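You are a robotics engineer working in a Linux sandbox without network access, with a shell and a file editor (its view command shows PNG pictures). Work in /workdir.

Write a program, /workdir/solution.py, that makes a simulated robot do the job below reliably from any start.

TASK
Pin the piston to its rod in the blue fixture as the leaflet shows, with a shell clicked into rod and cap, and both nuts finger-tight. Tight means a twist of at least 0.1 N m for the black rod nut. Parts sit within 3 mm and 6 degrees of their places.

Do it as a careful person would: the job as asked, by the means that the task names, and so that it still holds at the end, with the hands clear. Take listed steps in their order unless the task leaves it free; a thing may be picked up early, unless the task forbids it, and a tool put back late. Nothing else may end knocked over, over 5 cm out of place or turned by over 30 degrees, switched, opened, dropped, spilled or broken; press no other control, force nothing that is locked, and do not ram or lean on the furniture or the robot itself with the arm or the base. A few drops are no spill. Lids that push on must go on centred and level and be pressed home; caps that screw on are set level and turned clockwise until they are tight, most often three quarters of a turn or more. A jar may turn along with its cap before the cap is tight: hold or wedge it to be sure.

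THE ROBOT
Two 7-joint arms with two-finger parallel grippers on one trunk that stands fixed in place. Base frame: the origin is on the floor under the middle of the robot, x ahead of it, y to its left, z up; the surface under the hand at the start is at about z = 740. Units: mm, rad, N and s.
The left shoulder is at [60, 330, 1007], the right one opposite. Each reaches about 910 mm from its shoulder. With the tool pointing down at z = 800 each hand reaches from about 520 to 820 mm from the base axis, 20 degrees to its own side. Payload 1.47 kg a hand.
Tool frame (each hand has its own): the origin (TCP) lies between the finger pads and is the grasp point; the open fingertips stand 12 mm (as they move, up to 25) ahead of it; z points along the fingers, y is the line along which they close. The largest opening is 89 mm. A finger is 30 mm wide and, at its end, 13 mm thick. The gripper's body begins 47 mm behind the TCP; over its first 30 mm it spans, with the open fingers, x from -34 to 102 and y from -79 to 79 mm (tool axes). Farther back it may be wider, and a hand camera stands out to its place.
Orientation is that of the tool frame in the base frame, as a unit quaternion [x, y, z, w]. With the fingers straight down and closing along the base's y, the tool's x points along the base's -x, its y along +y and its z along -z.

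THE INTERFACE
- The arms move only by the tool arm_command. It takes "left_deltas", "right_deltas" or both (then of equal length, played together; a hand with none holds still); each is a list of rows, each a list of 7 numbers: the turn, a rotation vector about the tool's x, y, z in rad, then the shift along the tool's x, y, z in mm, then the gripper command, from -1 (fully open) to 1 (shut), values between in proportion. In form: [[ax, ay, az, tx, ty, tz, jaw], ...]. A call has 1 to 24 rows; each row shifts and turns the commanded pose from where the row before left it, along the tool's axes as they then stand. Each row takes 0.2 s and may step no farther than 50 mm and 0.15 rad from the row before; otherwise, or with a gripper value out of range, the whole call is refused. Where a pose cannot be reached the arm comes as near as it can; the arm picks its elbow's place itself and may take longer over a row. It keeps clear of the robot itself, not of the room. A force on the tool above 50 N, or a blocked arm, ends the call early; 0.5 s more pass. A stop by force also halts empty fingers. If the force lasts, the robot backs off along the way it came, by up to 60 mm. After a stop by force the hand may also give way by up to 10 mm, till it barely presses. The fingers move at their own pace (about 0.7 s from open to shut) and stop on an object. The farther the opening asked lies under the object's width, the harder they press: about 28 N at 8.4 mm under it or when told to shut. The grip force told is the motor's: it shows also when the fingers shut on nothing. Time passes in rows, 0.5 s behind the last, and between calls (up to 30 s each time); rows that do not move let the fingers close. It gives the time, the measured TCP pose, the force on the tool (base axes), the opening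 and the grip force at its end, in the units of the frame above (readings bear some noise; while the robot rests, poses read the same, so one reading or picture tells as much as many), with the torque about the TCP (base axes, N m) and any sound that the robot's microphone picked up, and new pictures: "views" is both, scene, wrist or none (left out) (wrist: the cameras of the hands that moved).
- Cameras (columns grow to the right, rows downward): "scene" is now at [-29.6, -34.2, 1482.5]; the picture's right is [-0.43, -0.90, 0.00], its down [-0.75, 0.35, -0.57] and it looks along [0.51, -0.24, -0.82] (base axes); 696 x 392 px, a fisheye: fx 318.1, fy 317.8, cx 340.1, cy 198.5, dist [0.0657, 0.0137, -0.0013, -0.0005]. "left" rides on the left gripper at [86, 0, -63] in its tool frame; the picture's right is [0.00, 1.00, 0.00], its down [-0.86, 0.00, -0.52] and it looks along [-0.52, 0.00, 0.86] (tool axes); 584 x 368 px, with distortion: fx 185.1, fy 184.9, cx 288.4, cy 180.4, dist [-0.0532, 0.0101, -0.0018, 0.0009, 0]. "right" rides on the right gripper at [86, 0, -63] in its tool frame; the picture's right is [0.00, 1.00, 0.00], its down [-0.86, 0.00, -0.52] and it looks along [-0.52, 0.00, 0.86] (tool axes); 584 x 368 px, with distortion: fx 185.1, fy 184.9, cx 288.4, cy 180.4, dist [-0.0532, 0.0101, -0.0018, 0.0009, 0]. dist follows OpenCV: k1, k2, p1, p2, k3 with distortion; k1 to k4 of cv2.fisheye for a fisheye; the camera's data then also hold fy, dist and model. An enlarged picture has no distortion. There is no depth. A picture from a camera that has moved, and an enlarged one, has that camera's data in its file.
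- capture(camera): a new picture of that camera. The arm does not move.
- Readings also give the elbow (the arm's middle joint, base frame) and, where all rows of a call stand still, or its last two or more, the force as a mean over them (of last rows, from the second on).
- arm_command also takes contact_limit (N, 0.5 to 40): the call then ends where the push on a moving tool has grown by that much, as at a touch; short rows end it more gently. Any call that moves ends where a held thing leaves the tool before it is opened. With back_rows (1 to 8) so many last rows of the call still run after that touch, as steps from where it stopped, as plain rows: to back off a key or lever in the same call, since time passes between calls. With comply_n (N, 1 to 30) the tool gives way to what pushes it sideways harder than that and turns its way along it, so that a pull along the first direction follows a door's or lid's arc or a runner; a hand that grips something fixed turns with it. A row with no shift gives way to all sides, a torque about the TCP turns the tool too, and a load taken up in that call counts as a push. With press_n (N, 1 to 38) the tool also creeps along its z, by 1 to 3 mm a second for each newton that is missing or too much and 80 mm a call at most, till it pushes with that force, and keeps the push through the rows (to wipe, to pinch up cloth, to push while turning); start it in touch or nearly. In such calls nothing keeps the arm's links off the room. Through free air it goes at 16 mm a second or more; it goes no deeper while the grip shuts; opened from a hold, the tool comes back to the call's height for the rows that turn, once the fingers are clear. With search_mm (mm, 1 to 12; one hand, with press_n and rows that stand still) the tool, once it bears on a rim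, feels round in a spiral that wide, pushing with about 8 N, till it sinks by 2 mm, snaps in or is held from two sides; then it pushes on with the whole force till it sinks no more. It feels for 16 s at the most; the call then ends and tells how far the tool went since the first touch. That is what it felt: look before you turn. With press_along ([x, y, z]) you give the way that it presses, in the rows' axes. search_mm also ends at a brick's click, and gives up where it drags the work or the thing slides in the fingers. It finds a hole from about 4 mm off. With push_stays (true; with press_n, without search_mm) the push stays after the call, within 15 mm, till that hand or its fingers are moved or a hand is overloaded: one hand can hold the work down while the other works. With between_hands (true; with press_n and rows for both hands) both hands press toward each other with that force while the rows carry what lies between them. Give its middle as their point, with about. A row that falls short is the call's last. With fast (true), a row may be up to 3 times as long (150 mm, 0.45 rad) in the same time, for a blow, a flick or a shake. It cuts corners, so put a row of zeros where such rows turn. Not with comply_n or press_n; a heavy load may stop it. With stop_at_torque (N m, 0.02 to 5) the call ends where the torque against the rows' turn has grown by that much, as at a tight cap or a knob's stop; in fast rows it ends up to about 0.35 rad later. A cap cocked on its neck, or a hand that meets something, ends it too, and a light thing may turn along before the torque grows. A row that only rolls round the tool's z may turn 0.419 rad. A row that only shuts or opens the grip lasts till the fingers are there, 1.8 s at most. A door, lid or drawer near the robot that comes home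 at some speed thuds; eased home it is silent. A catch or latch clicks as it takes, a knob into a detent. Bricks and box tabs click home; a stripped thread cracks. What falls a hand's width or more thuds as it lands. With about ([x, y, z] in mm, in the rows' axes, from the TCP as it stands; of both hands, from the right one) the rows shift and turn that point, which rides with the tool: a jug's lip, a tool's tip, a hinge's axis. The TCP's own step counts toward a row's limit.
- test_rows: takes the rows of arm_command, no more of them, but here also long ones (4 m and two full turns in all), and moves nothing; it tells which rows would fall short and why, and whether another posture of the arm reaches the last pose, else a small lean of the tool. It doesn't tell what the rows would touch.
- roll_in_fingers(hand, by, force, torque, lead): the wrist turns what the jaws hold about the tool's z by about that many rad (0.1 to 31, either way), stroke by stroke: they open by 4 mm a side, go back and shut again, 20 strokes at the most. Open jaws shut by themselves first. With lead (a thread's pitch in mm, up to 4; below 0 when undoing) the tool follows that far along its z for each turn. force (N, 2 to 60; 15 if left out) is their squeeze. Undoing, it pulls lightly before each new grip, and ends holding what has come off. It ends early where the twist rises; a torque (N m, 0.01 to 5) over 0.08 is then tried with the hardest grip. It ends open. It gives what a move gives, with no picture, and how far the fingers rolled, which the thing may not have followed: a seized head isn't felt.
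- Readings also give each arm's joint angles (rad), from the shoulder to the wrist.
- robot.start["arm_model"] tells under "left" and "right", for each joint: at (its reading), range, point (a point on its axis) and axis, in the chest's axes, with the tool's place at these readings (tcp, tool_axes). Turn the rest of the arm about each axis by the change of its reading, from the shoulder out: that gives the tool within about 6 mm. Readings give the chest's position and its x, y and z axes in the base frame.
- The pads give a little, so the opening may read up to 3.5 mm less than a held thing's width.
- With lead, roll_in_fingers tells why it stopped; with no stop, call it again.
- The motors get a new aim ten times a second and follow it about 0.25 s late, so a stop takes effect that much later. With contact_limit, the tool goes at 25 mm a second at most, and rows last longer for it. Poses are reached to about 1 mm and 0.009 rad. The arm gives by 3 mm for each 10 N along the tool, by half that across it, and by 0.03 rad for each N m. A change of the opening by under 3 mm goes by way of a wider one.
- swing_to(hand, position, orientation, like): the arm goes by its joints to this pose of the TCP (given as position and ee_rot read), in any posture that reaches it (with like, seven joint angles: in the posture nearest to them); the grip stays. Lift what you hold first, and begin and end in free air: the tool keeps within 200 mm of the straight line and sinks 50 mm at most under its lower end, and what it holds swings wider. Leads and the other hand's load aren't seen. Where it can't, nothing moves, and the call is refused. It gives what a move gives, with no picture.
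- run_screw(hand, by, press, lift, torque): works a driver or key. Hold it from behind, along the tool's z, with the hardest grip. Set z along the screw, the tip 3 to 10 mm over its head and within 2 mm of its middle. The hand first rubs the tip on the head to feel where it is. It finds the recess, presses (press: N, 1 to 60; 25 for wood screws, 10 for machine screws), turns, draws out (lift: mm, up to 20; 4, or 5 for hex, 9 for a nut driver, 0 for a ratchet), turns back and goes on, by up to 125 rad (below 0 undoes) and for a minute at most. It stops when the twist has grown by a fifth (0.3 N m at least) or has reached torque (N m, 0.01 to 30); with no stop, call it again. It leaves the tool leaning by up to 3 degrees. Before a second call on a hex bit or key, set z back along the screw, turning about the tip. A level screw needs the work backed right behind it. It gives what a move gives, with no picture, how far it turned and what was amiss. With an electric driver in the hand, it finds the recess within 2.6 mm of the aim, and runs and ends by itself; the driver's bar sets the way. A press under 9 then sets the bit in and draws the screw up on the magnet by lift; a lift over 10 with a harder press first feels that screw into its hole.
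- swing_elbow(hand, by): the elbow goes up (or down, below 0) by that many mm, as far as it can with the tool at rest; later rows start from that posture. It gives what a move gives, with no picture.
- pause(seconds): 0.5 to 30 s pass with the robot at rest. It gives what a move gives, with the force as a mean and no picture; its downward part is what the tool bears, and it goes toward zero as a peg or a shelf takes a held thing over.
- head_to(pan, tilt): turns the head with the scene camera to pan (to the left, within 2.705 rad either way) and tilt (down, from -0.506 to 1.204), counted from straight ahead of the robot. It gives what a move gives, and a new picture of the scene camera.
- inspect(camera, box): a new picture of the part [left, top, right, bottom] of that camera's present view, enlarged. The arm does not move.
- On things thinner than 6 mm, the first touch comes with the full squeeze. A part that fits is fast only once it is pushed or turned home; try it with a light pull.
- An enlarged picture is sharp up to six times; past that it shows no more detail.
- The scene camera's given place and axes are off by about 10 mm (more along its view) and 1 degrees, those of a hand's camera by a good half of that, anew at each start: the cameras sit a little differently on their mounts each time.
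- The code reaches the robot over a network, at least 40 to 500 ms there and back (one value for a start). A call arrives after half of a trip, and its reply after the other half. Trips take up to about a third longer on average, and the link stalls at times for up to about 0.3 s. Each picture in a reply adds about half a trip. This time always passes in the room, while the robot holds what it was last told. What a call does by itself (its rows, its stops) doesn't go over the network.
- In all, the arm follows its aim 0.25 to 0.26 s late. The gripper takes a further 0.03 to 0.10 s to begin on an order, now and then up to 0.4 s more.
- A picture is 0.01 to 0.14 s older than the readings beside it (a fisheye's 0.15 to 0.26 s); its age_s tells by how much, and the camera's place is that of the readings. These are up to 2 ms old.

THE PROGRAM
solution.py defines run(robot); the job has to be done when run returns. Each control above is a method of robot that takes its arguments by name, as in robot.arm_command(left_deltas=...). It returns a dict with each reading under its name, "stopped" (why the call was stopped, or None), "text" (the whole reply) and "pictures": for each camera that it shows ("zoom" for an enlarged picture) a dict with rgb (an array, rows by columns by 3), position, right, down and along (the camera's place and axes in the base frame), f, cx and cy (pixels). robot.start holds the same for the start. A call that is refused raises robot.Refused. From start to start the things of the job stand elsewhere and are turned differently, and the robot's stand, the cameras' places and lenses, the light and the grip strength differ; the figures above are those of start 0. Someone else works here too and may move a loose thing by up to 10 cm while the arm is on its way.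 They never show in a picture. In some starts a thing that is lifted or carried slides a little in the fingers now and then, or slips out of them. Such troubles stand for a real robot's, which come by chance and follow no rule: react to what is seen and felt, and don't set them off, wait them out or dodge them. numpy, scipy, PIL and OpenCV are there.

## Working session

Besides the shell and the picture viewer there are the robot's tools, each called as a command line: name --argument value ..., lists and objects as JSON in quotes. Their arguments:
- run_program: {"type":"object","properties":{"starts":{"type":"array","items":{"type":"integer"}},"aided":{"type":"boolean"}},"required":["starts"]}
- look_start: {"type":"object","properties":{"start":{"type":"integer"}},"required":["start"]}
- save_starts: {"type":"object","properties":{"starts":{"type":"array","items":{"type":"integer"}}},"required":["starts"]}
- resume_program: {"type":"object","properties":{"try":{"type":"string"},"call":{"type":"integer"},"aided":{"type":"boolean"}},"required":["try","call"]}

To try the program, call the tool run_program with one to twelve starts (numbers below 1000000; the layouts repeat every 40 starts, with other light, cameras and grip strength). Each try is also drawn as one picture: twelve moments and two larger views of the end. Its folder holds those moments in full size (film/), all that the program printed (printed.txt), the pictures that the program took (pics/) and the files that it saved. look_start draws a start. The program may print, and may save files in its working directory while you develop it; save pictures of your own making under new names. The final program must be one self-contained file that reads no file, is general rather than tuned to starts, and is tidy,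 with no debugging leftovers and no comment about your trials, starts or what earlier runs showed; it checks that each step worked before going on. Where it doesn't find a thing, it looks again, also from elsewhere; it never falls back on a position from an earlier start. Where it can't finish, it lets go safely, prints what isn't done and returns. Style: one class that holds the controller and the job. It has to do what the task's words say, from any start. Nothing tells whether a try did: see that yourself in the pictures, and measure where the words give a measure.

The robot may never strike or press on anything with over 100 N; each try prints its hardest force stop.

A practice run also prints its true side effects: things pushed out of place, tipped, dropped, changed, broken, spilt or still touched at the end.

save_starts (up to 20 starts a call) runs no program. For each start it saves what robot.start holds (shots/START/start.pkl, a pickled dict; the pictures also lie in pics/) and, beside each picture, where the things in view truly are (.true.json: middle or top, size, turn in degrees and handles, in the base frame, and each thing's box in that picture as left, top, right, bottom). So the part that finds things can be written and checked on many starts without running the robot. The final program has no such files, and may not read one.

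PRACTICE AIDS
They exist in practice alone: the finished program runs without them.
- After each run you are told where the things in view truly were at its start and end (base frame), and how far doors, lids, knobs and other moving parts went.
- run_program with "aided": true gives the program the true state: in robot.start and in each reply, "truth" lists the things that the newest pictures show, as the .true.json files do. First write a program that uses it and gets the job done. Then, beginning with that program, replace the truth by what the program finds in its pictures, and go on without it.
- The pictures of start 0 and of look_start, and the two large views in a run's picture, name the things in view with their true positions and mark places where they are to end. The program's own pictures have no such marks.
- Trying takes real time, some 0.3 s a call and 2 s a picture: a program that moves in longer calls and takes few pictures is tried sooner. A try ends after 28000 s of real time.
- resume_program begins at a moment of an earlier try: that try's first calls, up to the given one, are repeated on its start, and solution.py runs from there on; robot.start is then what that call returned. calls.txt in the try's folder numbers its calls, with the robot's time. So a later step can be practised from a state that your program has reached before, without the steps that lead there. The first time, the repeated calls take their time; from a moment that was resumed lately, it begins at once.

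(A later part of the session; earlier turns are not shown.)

```bash
cd /workdir; cat src/b_models.py; cat src/h_whole.py; cat dev/state.py; cat dev/seg.sh; cat dev/drops.sh; cat dev/t_drop.py; ls runs/033 runs/033/* | head -60
```

```text
# ---------------------------------------------------------------- the hand

CAMERA = shift(86, 0, -63) @ turn(Y, -31.231) @ turn(Z, 90)
WIDEST = 89.0


def fingertip(gap):
    """How far the fingertips stand ahead of the TCP at this opening."""
    return np.sqrt(54.7 ** 2 - (gap / 2 - 9.2) ** 2) - 30.1


@lru_cache(maxsize=None)
def hand_boxes(gap):
    y, tip = gap / 2, fingertip(gap)
    return blocks([
        *block_pair(-15.3, 15.3, y, y + 7.1, tip - 42, tip),
        *block_pair(-8, 8, y + 6, y + 14, tip - 42, tip - 7),
        *block_pair(-15, 15, y + 3, y + 19, tip - 47, tip - 37, margin=1),
        *block_pair(-15, 15, y + 3, y + 28, tip - 64, tip - 47, margin=2),
        *block_pair(-8, 8, 52, 79, -85, -38, margin=3),
        block(-22, 22, -54, 54, -75, -45, margin=3), block(-30, 30, -54, 54, -110, -75, margin=3),
        block(-36, 36, -54, 54, -150, -110, margin=3),
        block(-57, -30, -16, 16, -122, -80, margin=4),
        block(-14, 14, -16, 16, -28, 2, frame((83.5, 0, -70)) @ turn(Y, -38), margin=5),
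        block(-6, 6, -6, 6, -70, 0, frame((88, 0, -88)) @ turn(Y, 54), margin=4)])


@lru_cache(maxsize=64)
def finger_shapes(gap):
    """The finger plates, to be seen, and all of the hand that can hide things from its camera."""
    y, tip = gap / 2, fingertip(gap)

    def plate(half, back, short, corner, y0, y1):
        end = tip - short
        return prism([(-half, tip - back), (half, tip - back), (half, end - corner), (half - corner, end),
                      (corner - half, end), (-half, end - corner)], Y, y + y0, y + y1)

    plates = mirrored([plate(15.7, 39.4, 0, 2.2, 2.15, 7.15), plate(14.63, 38.3, 1.1, 1.9, 0.16, 2.15),
                       plate(7.5, 39.4, 7.2, 4, 7.15, 14.1)], Y)
    links = mirrored([cuboid(-16, 16, y + 1, y + 30, tip - 66, tip - 35), cuboid(-9, 9, 50, 80, -85, -37)], Y)
    links.append(cuboid(-24, 24, -56, 56, -80, -43))
    around = mirrored([cuboid(-16.1, 16.1, y - 0.2, y + 7.7, tip - 42, tip + 0.4),
                       cuboid(-8.5, 8.5, y + 6, y + 14.6, tip - 42, tip - 6.7)], Y)
    return Record(plates=mesh(plates), links=mesh(links), whole=mesh(around + links))


# ---------------------------------------------------------------- the bench, in the fixture's frame
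# Its origin lies on the table under the assembled rod; x runs along the pin, toward the upright.

TABLE = 739.3
MAT = (-285, 110, -204, 235)
HOLDER, PIN_REST = shift(-140, -100.5), shift(-140, -100.5, 27.5)
PISTON_SEAT, PIN_SEAT, ROD_SEAT = shift(0.8, 0, 3.6), shift(1.5, 0, 31.4), shift(z=153.3)
ROD_LENGTH, STUD_SPREAD, STUD_LENGTH, CAP_HEIGHT = 122.0, 32.0, 40.9, 26.5
SHELL_DEPTH = 13.3          # so deep do the shut fingertips go into a shell's hollow
PITCH, THREAD = 1.25, 8.4   # a nut slips onto its stud until it is so far above the cap

FIXTURE = Record(
    shape=mesh([
        *mirrored([cuboid(-16.7, 39.7, 24.2, 37.6, 126.25, 135.45),
                   *mirrored([prism([(10.5, 135.45), (17.15, 135.45), (17.15, 143.5), (13.35, 143.5), (10.5, 139.45)],
                                    Y, 25, 38.1)], X),
                   prism([(-35.9, 42), (-16.2, 36.55), (30, 36.55), (30, 46.2), (-35.9, 46.2)], Z, 3.2, 13)], Y),
        cuboid(-41.2, 72, -58.2, 58.2, 0, 3.2), prism([(-60.15, 0), (-41.2, 0), (-41.2, 3.2)], Y, -40.3, 40.3),
        cuboid(39.7, 55.2, -37.6, 37.6, 3.2, 135.45), cuboid(29.75, 39.7, -11.7, 11.7, 23.1, 42.6),
        cuboid(39.6, 39.7, -30.2, 30.2, 79.4, 100.05)]),
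    boxes=blocks([block(-60.5, 72.5, -58.5, 58.5, 0, 3.3), block(39.7, 55.5, -38, 38, 0, 135.5),
                  block(29.5, 40, -12, 12, 23, 45), *block_pair(-17, 40, 24, 38, 126, 135.5),
                  *block_pair(-17.3, 17.3, 24, 38, 135, 143.5), *block_pair(-36.5, 30, 36.5, 46.5, 0, 12.8)]))

PIN_HOLDER = Record(
    shape=mesh([cuboid(-12, 12, -26, 26, 0, 5), cuboid(-12, 12, -9.5, 9.5, 5, 24.7)]),
    boxes=blocks([block(-12, 12, -26, 26, 0, 8), block(-12, 12, -10.5, 10.5, 0, 24.7)]))

SURROUNDINGS = blocks([
    block(-297, 400, -400, 900, -100, 0),                                  # table
    block(-900, 600, -400, -227, -100, 900),                               # side wall
    block(121, 400, -400, 900, 0, 85),                                     # ledge
    block(0, 100, -400, 900, -20, 500, shift(128, 0, 85) @ turn(Y, 35)),   # leaflets
    block(41, 125, 278, 900, 0, 118), block(-52, 6, 337, 900, 0, 50),      # next station
    block(-48, -16, 318, 340, 0, 8), block(-292, -78, 277, 900, 0, 16)])


# ---------------------------------------------------------------- the parts
# In each part's frame x runs along its bore (the nut's runs along z) and z points up as it stands in the fixture;
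# cap and shell are drawn hollow side up.

def grips(closing, width, centre, tilts, depths, cost=0.0, name=''):
    """Grips that close along an axis on a centre, tilted about that axis, with the tips so deep past the centre."""
    found = []
    for tilt in tilts:
        for rank, depth in enumerate(depths):
            for side in (0, 180):
                pose = (frame(centre) @ closing @ hand_axes(0, tilt) @ turn(Z, side)
                        @ shift(z=depth - fingertip(width)))
                found.append(Record(pose=pose, width=width, opening=min(WIDEST, width + 11.0),
                                    cost=cost + 0.4 * rank, name=name))
    return found


def corner_grips(closing, width, point, tilts, cost, ahead=8):
    """Tilted grips for things that lie low: the lower corners of the fingertips come down beside the point."""
    found = []
    for tilt in tilts:
        along = ahead * np.cos(np.radians(tilt)) * np.sign(tilt), 0, 15 * abs(np.sin(np.radians(tilt)))
        found += grips(closing, width, point + apply(closing, along), (tilt,), (0,), cost)
    return found


def turned_back(rest, offered):
    """Grips that were laid out for a part resting another way up, in the part's own frame."""
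    return [Record(**{**vars(grip), 'pose': inv(rest) @ grip.pose}) for grip in offered]


def resting(shape, rotation, height=0):
    """The pose in which the shape, turned this way, has its lowest point at that height."""
    return shift(z=height - apply(rotation, shape.points)[:, Z].min()) @ rotation


def part_kind(pieces, boxes, rests, offered, falls=(), symmetry=(0, 180), colour='steel', spots=4):
    """A kind of part, with those of the offered grips for which the hand stays clear of the part itself.

    rests are the ways in which it can be laid down, the right one first; falls are others in which it may land.
    """
    boxes = blocks(boxes)
    fitting = [grip for grip in offered
               if clearance(grip.pose @ np.array([shift(z=-back) for back in (0, 20, 40)]),
                            hand_boxes(grip.opening), boxes).min() > 1]
    shape = mesh(pieces)
    low, high = shape.points.min(0), shape.points.max(0)
    return Record(shape=shape, boxes=boxes, grips=fitting, symmetry=np.array([turn(Z, a) for a in symmetry]),
                  rests=[resting(shape, rest) for rest in rests], falls=[resting(shape, fall) for fall in falls],
                  middle=(low + high) / 2, size=norm(high - low), colour=colour, spots=spots)


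def joined(kind, other, pose):
    """The kind of part that results when another is fixed to it in that pose."""
    shape = mesh([(kind.shape.points, kind.shape.faces), (apply(pose, other.shape.points), other.shape.faces)])
    boxes = gather([(kind.boxes, np.eye(4)), (other.boxes, pose)])
    return Record(**{**vars(kind), 'shape': shape, 'boxes': boxes, 'colour': 'both'})


def headings(kind, rest, step):
    """The turns about the vertical that give a part, resting this way, all of its different poses."""
    span = 360 / len(kind.symmetry) if abs(rest[Z, Z]) > 0.9 else 360
    return np.linspace(0, span, int(np.ceil(span / step)), endpoint=False)


def settled(kind, pose, level):
    """The pose set exactly flat on a level surface, if the part rests on that."""
    up = pose[Z, :3].round()
    if norm(up - pose[Z, :3]) > 0.15 or abs(apply(pose, kind.shape.points)[:, Z].min() - level) > 4:
        return pose
    return resting(kind.shape, pose @ twist(np.r_[0, 0, 0, np.cross(up, pose[Z, :3])]), level)


ALONG_X, ALONG_Y = turn(Z, 90), np.eye(4)
UPRIGHT, ON_FACE, OVERTURNED, ON_SIDE = np.eye(4), turn(Y, 90), turn(Y, 180), turn(X, 103)
ALL_ROUND = range(-180, 180, 10)


def piston_kind():
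    crown = lathe([(0.1, 0), (36, 0), (36, 15.65), (28.85, 15.65), (28.85, 11.15), (0.1, 11.15)], Z, count=36)
    skirts = mirrored([tube(32.2, 36, 15.65, 49.4, Z, arc=(48.2, 131.8), count=10)], Y)
    bosses = mirrored([tube(9.45, 14.5, 10.8, 28.9, X, (0, 27.6)),
                       *mirrored([cuboid(19.6, 23.25, 11, 26, 11.15, 43.5)], Y)], X)
    boxes = [block(-36, 36, -9.7, 9.7, 0, 16, turn(Z, a)) for a in range(0, 180, 30)]
    boxes += [block(-24, 24, -36, 36, 16, 49.5), block(-30.5, 30.5, -14.5, 14.5, 16, 42.5)]
    offered = grips(ALONG_Y, 72, (0, 0, 34), ALL_ROUND, (13, 9), name='skirts')
    for angle in (-30, -15, 15, 30):
        offered += grips(turn(Z, angle), 72, (0, 0, 34), range(-45, 46, 15), (18, 12), cost=1.5)
    for angle in range(45, 136, 15):
        offered += grips(turn(Z, angle), 72, (0, 0, 10), (-30, -15, 0, 15, 30), (3, -2), cost=2.5)
    offered += grips(ALONG_X, 72, (0, 0, 6), range(45, 316, 15), (8,), cost=3)
    for grip in offered:
        grip.opening = 87.0
    return part_kind([crown, *skirts, *bosses], boxes, [UPRIGHT], offered)


def rod_kind():
    def arc(radius, angle):
        return radius * np.cos(angle), -radius * np.sin(angle)

    corner = np.arcsin(17.6 / 29)
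    pairs = [((22, 0), (39.7, 0)), (arc(22, corner / 3), (39.7, -17.6)), (arc(22, corner * 2 / 3), (31, -17.6))]
    pairs += [(arc(22, a), arc(29, a)) for a in np.linspace(corner, np.pi / 2, 6)]
    pairs += [((-a[0], a[1]), (-b[0], b[1])) for a, b in pairs[-2::-1]]
    stud = post([(3.6, 0), (3.6, STUD_LENGTH - 1), (2.8, STUD_LENGTH)], (0, STUD_SPREAD), 12)
    pieces = [band(pairs, 9.65), tube(9.6, 13.55, -9.4, 9.4, X, (0, -122), count=20), *mirrored([stud], Y),
              prism([(-13.2, -23), (13.2, -23), (8.2, -116), (-8.2, -116)], X, -6.1, 6.1)]
    boxes = [*block_pair(-10, 10, 22, 40, -18, 0), block(-10, 10, -22, 22, -29, -21),
             block(-6.7, 6.7, -12.7, 12.7, -109, -29), block(-9.5, 9.5, -13.5, 13.5, -135.5, -108.5),
             *block_pair(-4, 4, 28, 36, 0, STUD_LENGTH)]
    offered = grips(ALONG_Y, 80, (0, 0, -9), [s * t for t in range(40, 145, 5) for s in (1, -1)], (8, 4, 1),
                    name='ends')
    offered += grips(ALONG_Y, 23, (0, 0, -52), [s * t for t in range(30, 160, 10) for s in (1, -1)], (8, 4, 0),
                     cost=0.5)
    offered += grips(ALONG_X, 12.2, (0, 0, -52), range(46, 107, 15), (8,), cost=2.5)
    return part_kind(pieces, boxes, [ON_FACE], offered, falls=[turn(X, -76)])


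def cap_kind():
    bore = [(22 * np.cos(a), -22 * np.sin(a)) for a in np.linspace(0, np.pi, 17)]
    pairs = [((y, z), (y, -28.15 if abs(y) < 21.9 else -CAP_HEIGHT)) for y, z in [(39.4, 0), *bore, (-39.4, 0)]]
    holes = [post([(4.4, z - 0.05), (4.4, z + 0.05)], (0, STUD_SPREAD)) for z in (0, -CAP_HEIGHT)]
    boxes = [*block_pair(-10, 10, 22, 40, -CAP_HEIGHT, 0), block(-10, 10, -22, 22, -29, -21)]
    offered = grips(ALONG_Y, 80, (0, 0, -11), range(-70, 71, 10), (9, 4, 0))
    offered += grips(ALONG_Y, 80, (0, 0, -18), range(80, 281, 10), (9, 4, 0))
    offered += grips(ALONG_X, 20, (0, 0, -20), (-20, 0, 20), (7, 2), cost=0.5)
    offered += corner_grips(ALONG_X, 20, (0, 28, -23), range(-60, 61, 10), 2)
    offered += grips(ALONG_X, 20, (0, 0, -20), (160, 180, 200), (10, 5))
    offered += grips(turn(X, 90), CAP_HEIGHT, (0, 29, -CAP_HEIGHT / 2), (70, 90, 110, -70, -90, -110), (3,), cost=6)
    return part_kind([band(pairs, 10), *mirrored(holes, Y)], boxes, [UPRIGHT, ON_FACE, OVERTURNED], offered, spots=6)


def shell_kind():
    offered = grips(ALONG_X, 17, (0, 0, -20.4), (0,), (0,), name='edges')
    offered += corner_grips(ALONG_X, 17, (0, 0, -20.4), (15, 30, 45), 1)
    offered += grips(ALONG_Y, 43, (0, 0, -3), range(-45, 46, 15), (7, 3), cost=2.5)
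    offered += turned_back(ON_FACE, corner_grips(ALONG_Y, 43, (0, 0, -5), range(-70, 71, 10), 2.5, ahead=12))
    offered += grips(ALONG_X, 17, (0, 0, -20.4), range(120, 241, 10), (4,), cost=2.5)
    return part_kind([tube(19.7, 21.62, -8.45, 8.45, X, arc=(181, 359), count=20)],
                     [block(-8.5, 8.5, -21.7, 21.7, -21.7, 0)], [UPRIGHT, ON_FACE, OVERTURNED], offered, colour='copper')


def pin_kind():
    body = lathe([(5.8, -28.2), (7.8, -28.2), (9, -27), (9, 27), (7.8, 28.2), (5.8, 28.2)], X)
    offered = grips(ALONG_Y, 18, (0, 0, 0), (-30, 0, 30), (7, 2, -1), cost=1)
    offered += corner_grips(ALONG_X, 56.4, (0, 0, -5), range(0, 51, 5), 1.5)
    for tilt in range(10, 65, 5):
        for aside in (8, 12):
            centre = apply(shift(-18) @ hand_axes(0, tilt), (-aside, 0, 0))
            offered += grips(ALONG_Y, 18, centre, (tilt,), (4,), name='end')
    return part_kind([body], [block(-28, 28, -9, 9, -9, 9)], [UPRIGHT], offered)


def pin_pushes():
    """Ways of pushing the pin's near end with a corner of the shut fingertips."""
    return [Record(pose=shift(-28, 0, -1) @ hand_axes(0, tilt) @ shift(-14.3, 0, 0.7 - fingertip(0)) @ turn(Z, side),
                   width=0.0, opening=0.0, cost=abs(tilt - 40) / 20) for tilt in range(20, 65, 5) for side in (0, 180)]


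def presses(depth):
    """Ways of pressing down with the shut fingertips, so far under a part's origin."""
    return [Record(pose=shift(z=-depth) @ hand_axes(azimuth, 0) @ shift(z=-fingertip(0)), width=0.0, opening=0.0,
                   cost=0.0) for azimuth in (90, -90)]


def on_tiptoe(point, azimuth, tilt, lean):
    """A leaning pose of the tool in which the lowest corner of the shut fingertips is at the point."""
    axes = hand_axes(azimuth, tilt) @ turn(X, lean)
    return frame(point) @ axes @ shift(*np.sign(axes[Z, :2]) * (15, 7), -fingertip(0))


def nut_kind():
    pieces = [post([(8.4, 0), (8.4, 2.1)], count=20), post([(7.42, 2.1), (7.42, 10.55)], count=6),
              post([(4.4, 10.5), (4.4, 10.6)]), post([(4.4, -0.05), (4.4, 0.05)])]
    offered = []
    for angle in range(-24, 25, 8):
        offered += grips(turn(Z, angle), 13, (0, 0, 4.5), (0,), (0,), cost=abs(angle) / 10, name='flats')
        offered += corner_grips(turn(Z, angle), 13, (0, 0, 2.5), range(15, 61, 9), 1 + abs(angle) / 10)
    for rest, point in ((ON_SIDE, (0, -1, -5.5)), (OVERTURNED, (0, 0, -8))):
        offered += turned_back(rest, corner_grips(ALONG_X, 16.8, point, range(-45, 46, 15), 2.5, ahead=11))
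    return part_kind(pieces, [block(-8.5, 8.5, -8.5, 8.5, 0, 2.2), block(-7.5, 7.5, -7, 7, 0, 10.5)],
                     [UPRIGHT, OVERTURNED, ON_SIDE], offered, symmetry=range(0, 360, 60), spots=12)

    # ------------------------------------------------------------ the whole job

    def get_ready(self):
        self.find_bench()
        self.park_left_arm()
        self.calibrate()

    def tidy_up(self):
        """Looks round, and lays parts that have fallen onto something back on the mat, the topmost first."""
        for _ in range(3):
            strays = self.survey()
            if not strays:
                return
            self.clear_away(max(strays, key=lambda part: apply(part.pose, part.kind.middle)[Z]), nested=False)

    def attempt(self, step):
        """Tries a step until it works, freeing the hand and looking round again after each mishap."""
        for self.mishaps in range(TRIES):
            try:
                if step != self.get_ready:
                    self.recover()
                    self.tidy_up()
                step()
                return True
            except (RuntimeError, ValueError, self.robot.Refused) as trouble:
                print(f'Trouble: {trouble}.')
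                self.distrust_grip()
        return False

    def stand_clear(self):
        """Lets go of what is still held and lifts the hand well away from the work."""
        for _ in range(3):
            try:
                self.recover()
                self.overlook(*LOOKOUTS[0])
                return
            except (RuntimeError, ValueError, self.robot.Refused) as trouble:
                print(f'Trouble: {trouble}.')
        self.held = None
        self.set_gap(WIDEST)

    def work(self):
        steps = {'finding the fixture': self.get_ready, 'making room': self.make_room,
                 'seating the piston': self.seat_piston,
                 'hanging the rod': self.seat_rod, 'setting the pin in': self.seat_pin,
                 'pushing the pin home': self.push_pin, "clicking in the rod's shell": self.line_rod,
                 "clicking in the cap's shell": self.line_cap, 'fitting the cap': self.seat_cap,
                 'tightening the left nut': lambda: self.screw_nut('left'),
                 'tightening the right nut': lambda: self.screw_nut('right'),
                 'checking the left nut': lambda: self.screw_nut('left')}
        left = list(steps)
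        while left and self.attempt(steps[left[0]]):
            left.pop(0)
        if self.bench is not None:
            self.stand_clear()
        print(f"Not done: {', '.join(left)}." if left else 'The job is done.')
exec(open('/workdir/dev/off.py').read())
def from_state(run,label,q=None):
    """offline job in the state of a snapshot"""
    st=pickle.load(open(f'/workdir/runs/{run}/state_{label}.pkl','rb')); s=int(run.split('start')[1])
    j=Off(Fake(s%40)); j.bench=st['bench']; P=list(j.parts)
    for h,p,T in st['joins']: j.join(P[h],P[p],T)
    for n,_,T,place in st['parts']: P[n].pose,P[n].place=T,place
    j.surveyed=True
    j.robot.q=np.array(st['q'] if q is None else q); j.robot.gap=89 if not st['held'] else st['held'][2]['width']
    if st['held']:
        n,T,g=st['held']; j.held=P[n]; j.held.in_hand=T; j.grip=Record(**g); j.robot.width=j.grip.width; j.jaw=1.
    j.reply={**j.reply,**j.robot.rep()}; j.aimed=j.tool()
    return j
#!/bin/bash
# usage: seg.sh RUN FROM TO : all trace lines between two call numbers
sed 's/  */ /g; s/; the commanded pose[^|]*//; s/\[ /[/g; s/ \]/]/g; s/, .press_along.: \[[^]]*\]//; s/.contact_limit.: /lim /; s/stopped in row/row/' runs/$1/trace.txt | awk -v a=$2 -v b=$3 '{ if (match($0,/^ ?\[[0-9]+\]/)) { n=substr($0,RSTART,RLENGTH); gsub(/[^0-9]/,"",n); cur=n+0 } if (cur>=a && cur<=b && $0 !~ /inspect/) print }' | cut -c1-${W:-200}
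#!/bin/bash
for d in $(ls -d runs/$1_start* | sort -t t -k3 -n); do echo "== ${d#*start}"; grep -E "^DROP|^LANDED|^HUNT|Trouble|Not done|is done|Error|^  \[" $d/trace.txt | awk '/^  \[/{n=$1; next} {print n, $0}' | grep -v "has slipped" | sed -E 's/  +/ /g; s/\.[0-9]+//g; s/Trouble: (the )?//; s/Not done.*/NOT DONE/' | uniq -f1 -c | sed -E 's/^ *1 //; s/^ *([0-9]+) /x\1 /' | cut -c1-170; done
TRIES = 9
class Stress(Dev):
    fuse = None; P = 0.45
    def __init__(self, robot):
        super().__init__(robot); self.dice = np.random.default_rng(int(time.time() * 1e3) % 2**31); self.seen = {}
    def grasp(self, part, grip):
        super().grasp(part, grip)
        self.fuse = self.dice.uniform(0.3, 13) if self.dice.random() < dict(nut=0.55, shell=0.45).get(part.name, 0.33) else None
    def tidy_up(self):
        super().tidy_up()
        self.lost = getattr(self, 'lost', 0) + 1 if any(p.pose is None for p in self.parts) else 0
        if self.lost >= 3: raise KeyError('lost for good')
    def release(self):
        self.fuse = None; super().release()
    def call(self, control, **a):
        rows = a.get('right_deltas'); drop = False
        if self.held and self.fuse is not None and 'contact_limit' not in a and 'press_n' not in a and control in ('arm_command', 'swing_to'):
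            cost = 1.0 if rows is None else 0.2 * len(rows) + 0.5
            if self.fuse < cost:
                drop = True
                if rows: a['right_deltas'] = rows[:max(1, int(self.fuse / 0.2))]
            self.fuse -= cost
        r = super().call(control, **a)
        if drop:
            self.fuse = None; print('DROP', self.held.name, d6(inv(self.bench) @ self.load()))
            super().call('arm_command', right_deltas=[[0, 0, 0, 0, 0, 0, max(-1, 1 - (self.grip.width + 25) / 44.5)]])
            r = super().call('arm_command', right_deltas=[[0, 0, 0, 0, 0, 0, 1]]); self.dropped = self.held.name
        if control == 'inspect':
            for t in r.get('truth') or []:
                if t['name'] in TRUE_NAMES: self.seen[TRUE_NAMES[t['name']], tuple(np.round(np.array(t['centre']) / 3))] = t
        return r
    def survey(self):
        self.seen = {}; r = super().survey()
        if getattr(self, 'dropped', None):
            print('LANDED', self.dropped, [(apply(inv(self.bench), t['centre']).round().tolist(), t['yaw'], t['tilt']) for (n, _), t in self.seen.items() if n == self.dropped]); self.dropped = None
        return r
def run(robot):
    j = Stress(robot); t0 = time.time()
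    try: j.work()
    except Exception as e:
        print(traceback.format_exc()); tell(repr(e))
    j.dump(); print('wall', time.time() - t0, 'cpu', time.process_time())ls: cannot access 'runs/033': No such file or directory
ls: cannot access 'runs/033/*': No such file or directory
```

```bash
cd /workdir; ls runs/033_start3 | head -40; bash dev/drops.sh 033 | head -150
```

```text
calls.txt
film
film.png
log.pkl
pics
printed.txt
solution.py
state_lambda6.pkl
state_line_cap4.pkl
state_line_rod3.pkl
state_make_room0.pkl
state_push_pin3.pkl
state_seat_cap5.pkl
state_seat_pin2.pkl
state_seat_piston0.pkl
state_seat_rod1.pkl
state_trouble136.pkl
state_trouble184.pkl
state_trouble353.pkl
state_trouble499.pkl
state_trouble536.pkl
state_trouble580.pkl
state_trouble589.pkl
state_trouble596.pkl
state_trouble603.pkl
state_trouble610.pkl
state_trouble617.pkl
state_trouble624.pkl
state_trouble631.pkl
state_trouble638.pkl
trace.txt
== 3
[136] rod lies badly in the hand.
[351] DROP shell [ -0 -1 174 0 0 -0]
[362] LANDED shell [([2, -0, 146], -88, 0), ([-218, 49, 11], -95, 0)]
[534] DROP cap [ -0 -0 205 -0 179 -0]
[552] LANDED cap [([1, -1, 169], 91, 180)]
[578] DROP nut [ -0 30 199. 0 -0 0]
[589] LANDED nut [([-269, 64, 6], -8, 0), ([1, 32, 195], 150, 0)]
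x8 [589] fingers cannot get at the nut.
[639] NOT DONE
== 6
[101] DROP piston [-88 25 48 0 0 -45]
[118] LANDED piston [([-89, 24, 27], 43, 1)]
[189] DROP rod [ 70 187 21 -117 -18 -117]
[191] a move ended 27 mm short (None).
[212] LANDED rod [([-22, 174, 11], -90, 90)]
[238] DROP rod [ 5 119 158 -9 56 -14]
[252] LANDED rod [([20, 108, 11], -93, 90)]
[374] DROP pin [-195 62 79 38 -38 -105]
[391] LANDED pin [([-162, 72, 10], -59, 90)]
[642] DROP cap [ -66 30 201 -24 -135 -68]
[661] LANDED cap [([-76, -39, 11], 90, 90)]
[857] DROP nut [ -1 -32 198 -0 -0 -0]
[861] LANDED nut []
x8 [861] fingers cannot get at the nut.
[866] NOT DONE
== 10
[101] DROP piston [-143 40 67 8 16 -6]
[115] LANDED piston [([-151, 29, 26], 80, 0)]
[124] piston is not where it should be.
[260] DROP rod [ 0 0 192 -0 -0 0]
[280] LANDED rod [([-69, -54, 36], -56, 111)]
[282] rod is not where it was set.
[320] HUNT rod (array([-70., -53., 35.]), array([128., 40., -88.])) 9s
[357] piston is not where it was set.
[394] HUNT piston None 43s
[394] piston is not to be seen.
[431] HUNT piston (array([-9., -1., 28.]), array([-2., 2., 25.])) 44s
[455] no clear way leads there.
[735] shell is not where it was set.
[1099] DROP nut [-115 -21 156 0 -0 -13]
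[1114] LANDED nut [([2, 32, 187], 134, 0), ([-115, -22, 6], -103, 0)]
[1132] DROP nut [-16 -32 220 0 -0 -0]
[1135] LANDED nut []
x6 [1135] fingers cannot get at the nut.
[1140] NOT DONE
== 11
[80] DROP piston [-157 -5 61 -0 0 -97]
[92] LANDED piston [([-157, -4, 26], 170, 0)]
[428] DROP cap [-116 132 107 60 66 -32]
[441] LANDED cap [([-128, 156, 15], -151, 0)]
[495] DROP cap [ -85 54 138 36 -133 46]
[505] LANDED cap [([-61, 61, 11], 44, 90)]
[568] cap does not sit right.
[646] DROP nut [ -10 -102 127 -0 -0 108]
[656] LANDED nut [([-11, -100, 6], -95, 0), ([1, 31, 187], -111, 0)]
[709] The job is done.
== 14
[125] a move ended 85 mm short (stopped in row 10 (right hand): the arm was blocked (forearm on something outside); the commanded pose is now the measured one).
[134] a move ended 80 mm short (stopped in row 10 (right hand): the arm was blocked (forearm on something outside); the commanded pose is now the measured one).
[208] DROP rod [-23 91 192 22 41 37]
[219] LANDED rod [([13, 139, 11], -65, 90)]
[290] DROP pin [-140 -93 73 1 0 -179]
[300] LANDED pin [([-197, -153, 10], 48, 90)]
x8 [300] shell cannot be gripped as it must be.
[350] NOT DONE
== 16
[94] piston is not where it should be.
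[229] DROP rod [ 11 195 48 -115 -21 -116]
[245] LANDED rod [([-28, 179, 11], -69, 90)]
[289] DROP rod [-39 0 202 0 0 -0 ]
[301] LANDED rod [([-156, 12, 19], 94, 99)]
[303] rod is not where it was set.
[337] rod is not where it should be.
[380] rod lies badly in the hand.
[383] DROP rod [-24 171 223 128 34 -93]
[395] LANDED rod [([19, 197, 11], 119, 90)]
[475] DROP rod [-54 50 201 -11 -0 22]
[515] HUNT rod (array([-127., -2., 23.]), array([ 46., -69., 11.])) 10s
[515] LANDED rod [([-125, -2, 25], -53, 83)]
[944] DROP cap [ -1 -0 213 -1 179 -0]
[959] LANDED cap [([1, -1, 169], 91, 180)]
[1001] DROP nut [-104 98 128 -15 10 32]
[1015] LANDED nut [([-61, -142, 6], 66, 0), ([-109, 78, 6], -43, 180)]
[1111] DROP nut [-123 0 26 -0 0 -88]
[1125] LANDED nut [([-61, -142, 6], 66, 0), ([-122, 1, 6], 177, 0)]
[1239] The job is done.
== 17
[165] DROP rod [-38 34 176 23 24 -12]
[212] HUNT rod (array([-23., 78., 31.]), array([86., 15., 80.])) 14s
[212] LANDED rod [([-24, 77, 32], -136, 79)]
[586] cap is not where it should be.
[735] fingers missed the nut.
[799] nut has slid in the fingers.
[886] DROP nut [ -0 -32 198 -0 0 -0]
[890] LANDED nut []
x8 [890] fingers cannot get at the nut.
[895] NOT DONE
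== 18
[105] DROP piston [-137 11 87 29 30 -43]
[120] LANDED piston [([-147, 20, 26], -153, 0)]
[417] DROP shell [-183 104 80 0 -0 164]
[429] LANDED shell [([-183, 106, 11], -105, 0), ([-1, 1, 144], -89, 0)]
[653] DROP nut [-37 117 157 -1 1 -44]
[665] LANDED nut [([-82, 61, 6], -1, 0), ([-37, 117, 6], 163, 0)]
[735] DROP nut [-79 35 157 1 0 89]
[747] LANDED nut [([-75, 28, 9], 103, 102), ([0, 33, 187], 67, 0)]
[833] The job is done.
== 20
[292] DROP shell [ -1 0 176 0 0 0]
[306] LANDED shell [([-260, 226, 11], -72, 0), ([-4, 0, 146], -90, 0)]
[393] DROP cap [-194 169 67 0 0 161]
[411] LANDED cap [([-202, 171, 15], -123, 0)]
[610] DROP nut [-68 197 79 31 1 123]
[623] LANDED nut [([-122, 204, 6], 158, 0), ([0, 32, 187], 9, 0)]
[678] The job is done.
== 22
[154] DROP rod [-42 36 195 8 18 1]
[164] LANDED rod [([8, 95, 11], 96, 90)]
[243] DROP rod [-43 138 82 -26 85 22]
[253] LANDED rod [([-79, 117, 11], 121, 90)]
[282] DROP rod [-56 124 113 -24 88 24 ]
[295] LANDED rod [([-93, 103, 11], 121, 90)]
[460] DROP shell [-222 114 34 0. -0 10]
[473] LANDED shell [([-274, 108, 11], -90, 0), ([-222, 114, 11], -81, 0)]
[490] DROP shell [ 0 1 187 0 0 0 ]
[504] LANDED shell [([-274, 108, 11], -90, 0), ([1, 1, 146], -91, 0)]
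[776] DROP nut [ 0 32 197 0 0 0 ]
[789] LANDED nut [([14, 74, 6], 112, 0), ([1, 33, 195], -93, 0)]
x8 [789] fingers cannot get at the nut.
[839] NOT DONE
== 27
[230] DROP pin [-157 85 83 -70 1 158 ]
[248] LANDED pin [([-127, 78, 9], -105, 90)]
[338] DROP shell [ 0 -2 193 0 0 -0. ]
[352] LANDED shell [([-229, 206, 10], -95, 0), ([-1, -2, 144], -90, 3)]
[387] fingers met something on their way to the cap.
[422] DROP shell [ 2 -126 98 0 0 65 ]
[437] LANDED shell [([3, -124, 21], 159, 0), ([1, -1, 144], -90, 0)]
[554] DROP cap [-193 20 48 -90 52 90]
[569] LANDED cap [([-186, 9, 10], -149, 90)]
[652] DROP nut [-210 -41 59 11 1 44]
[662] LANDED nut [([-209, -110, 5], -74, 0), ([-213, -20, 5], -20, 180)]
[678] DROP nut [-199 -12 74 117 101 -23]
[691] LANDED nut [([-209, -110, 5], -74, 0), ([-188, 10, 5], 48, 0)]
[711] DROP nut [ -0 29 205 0 -0 0 ]
[724] LANDED nut [([-209, -110, 5], -74, 0), ([-0, 31, 195], 29, 0)]
x6 [724] fingers cannot get at the nut.
[760] NOT DONE
== 33
```

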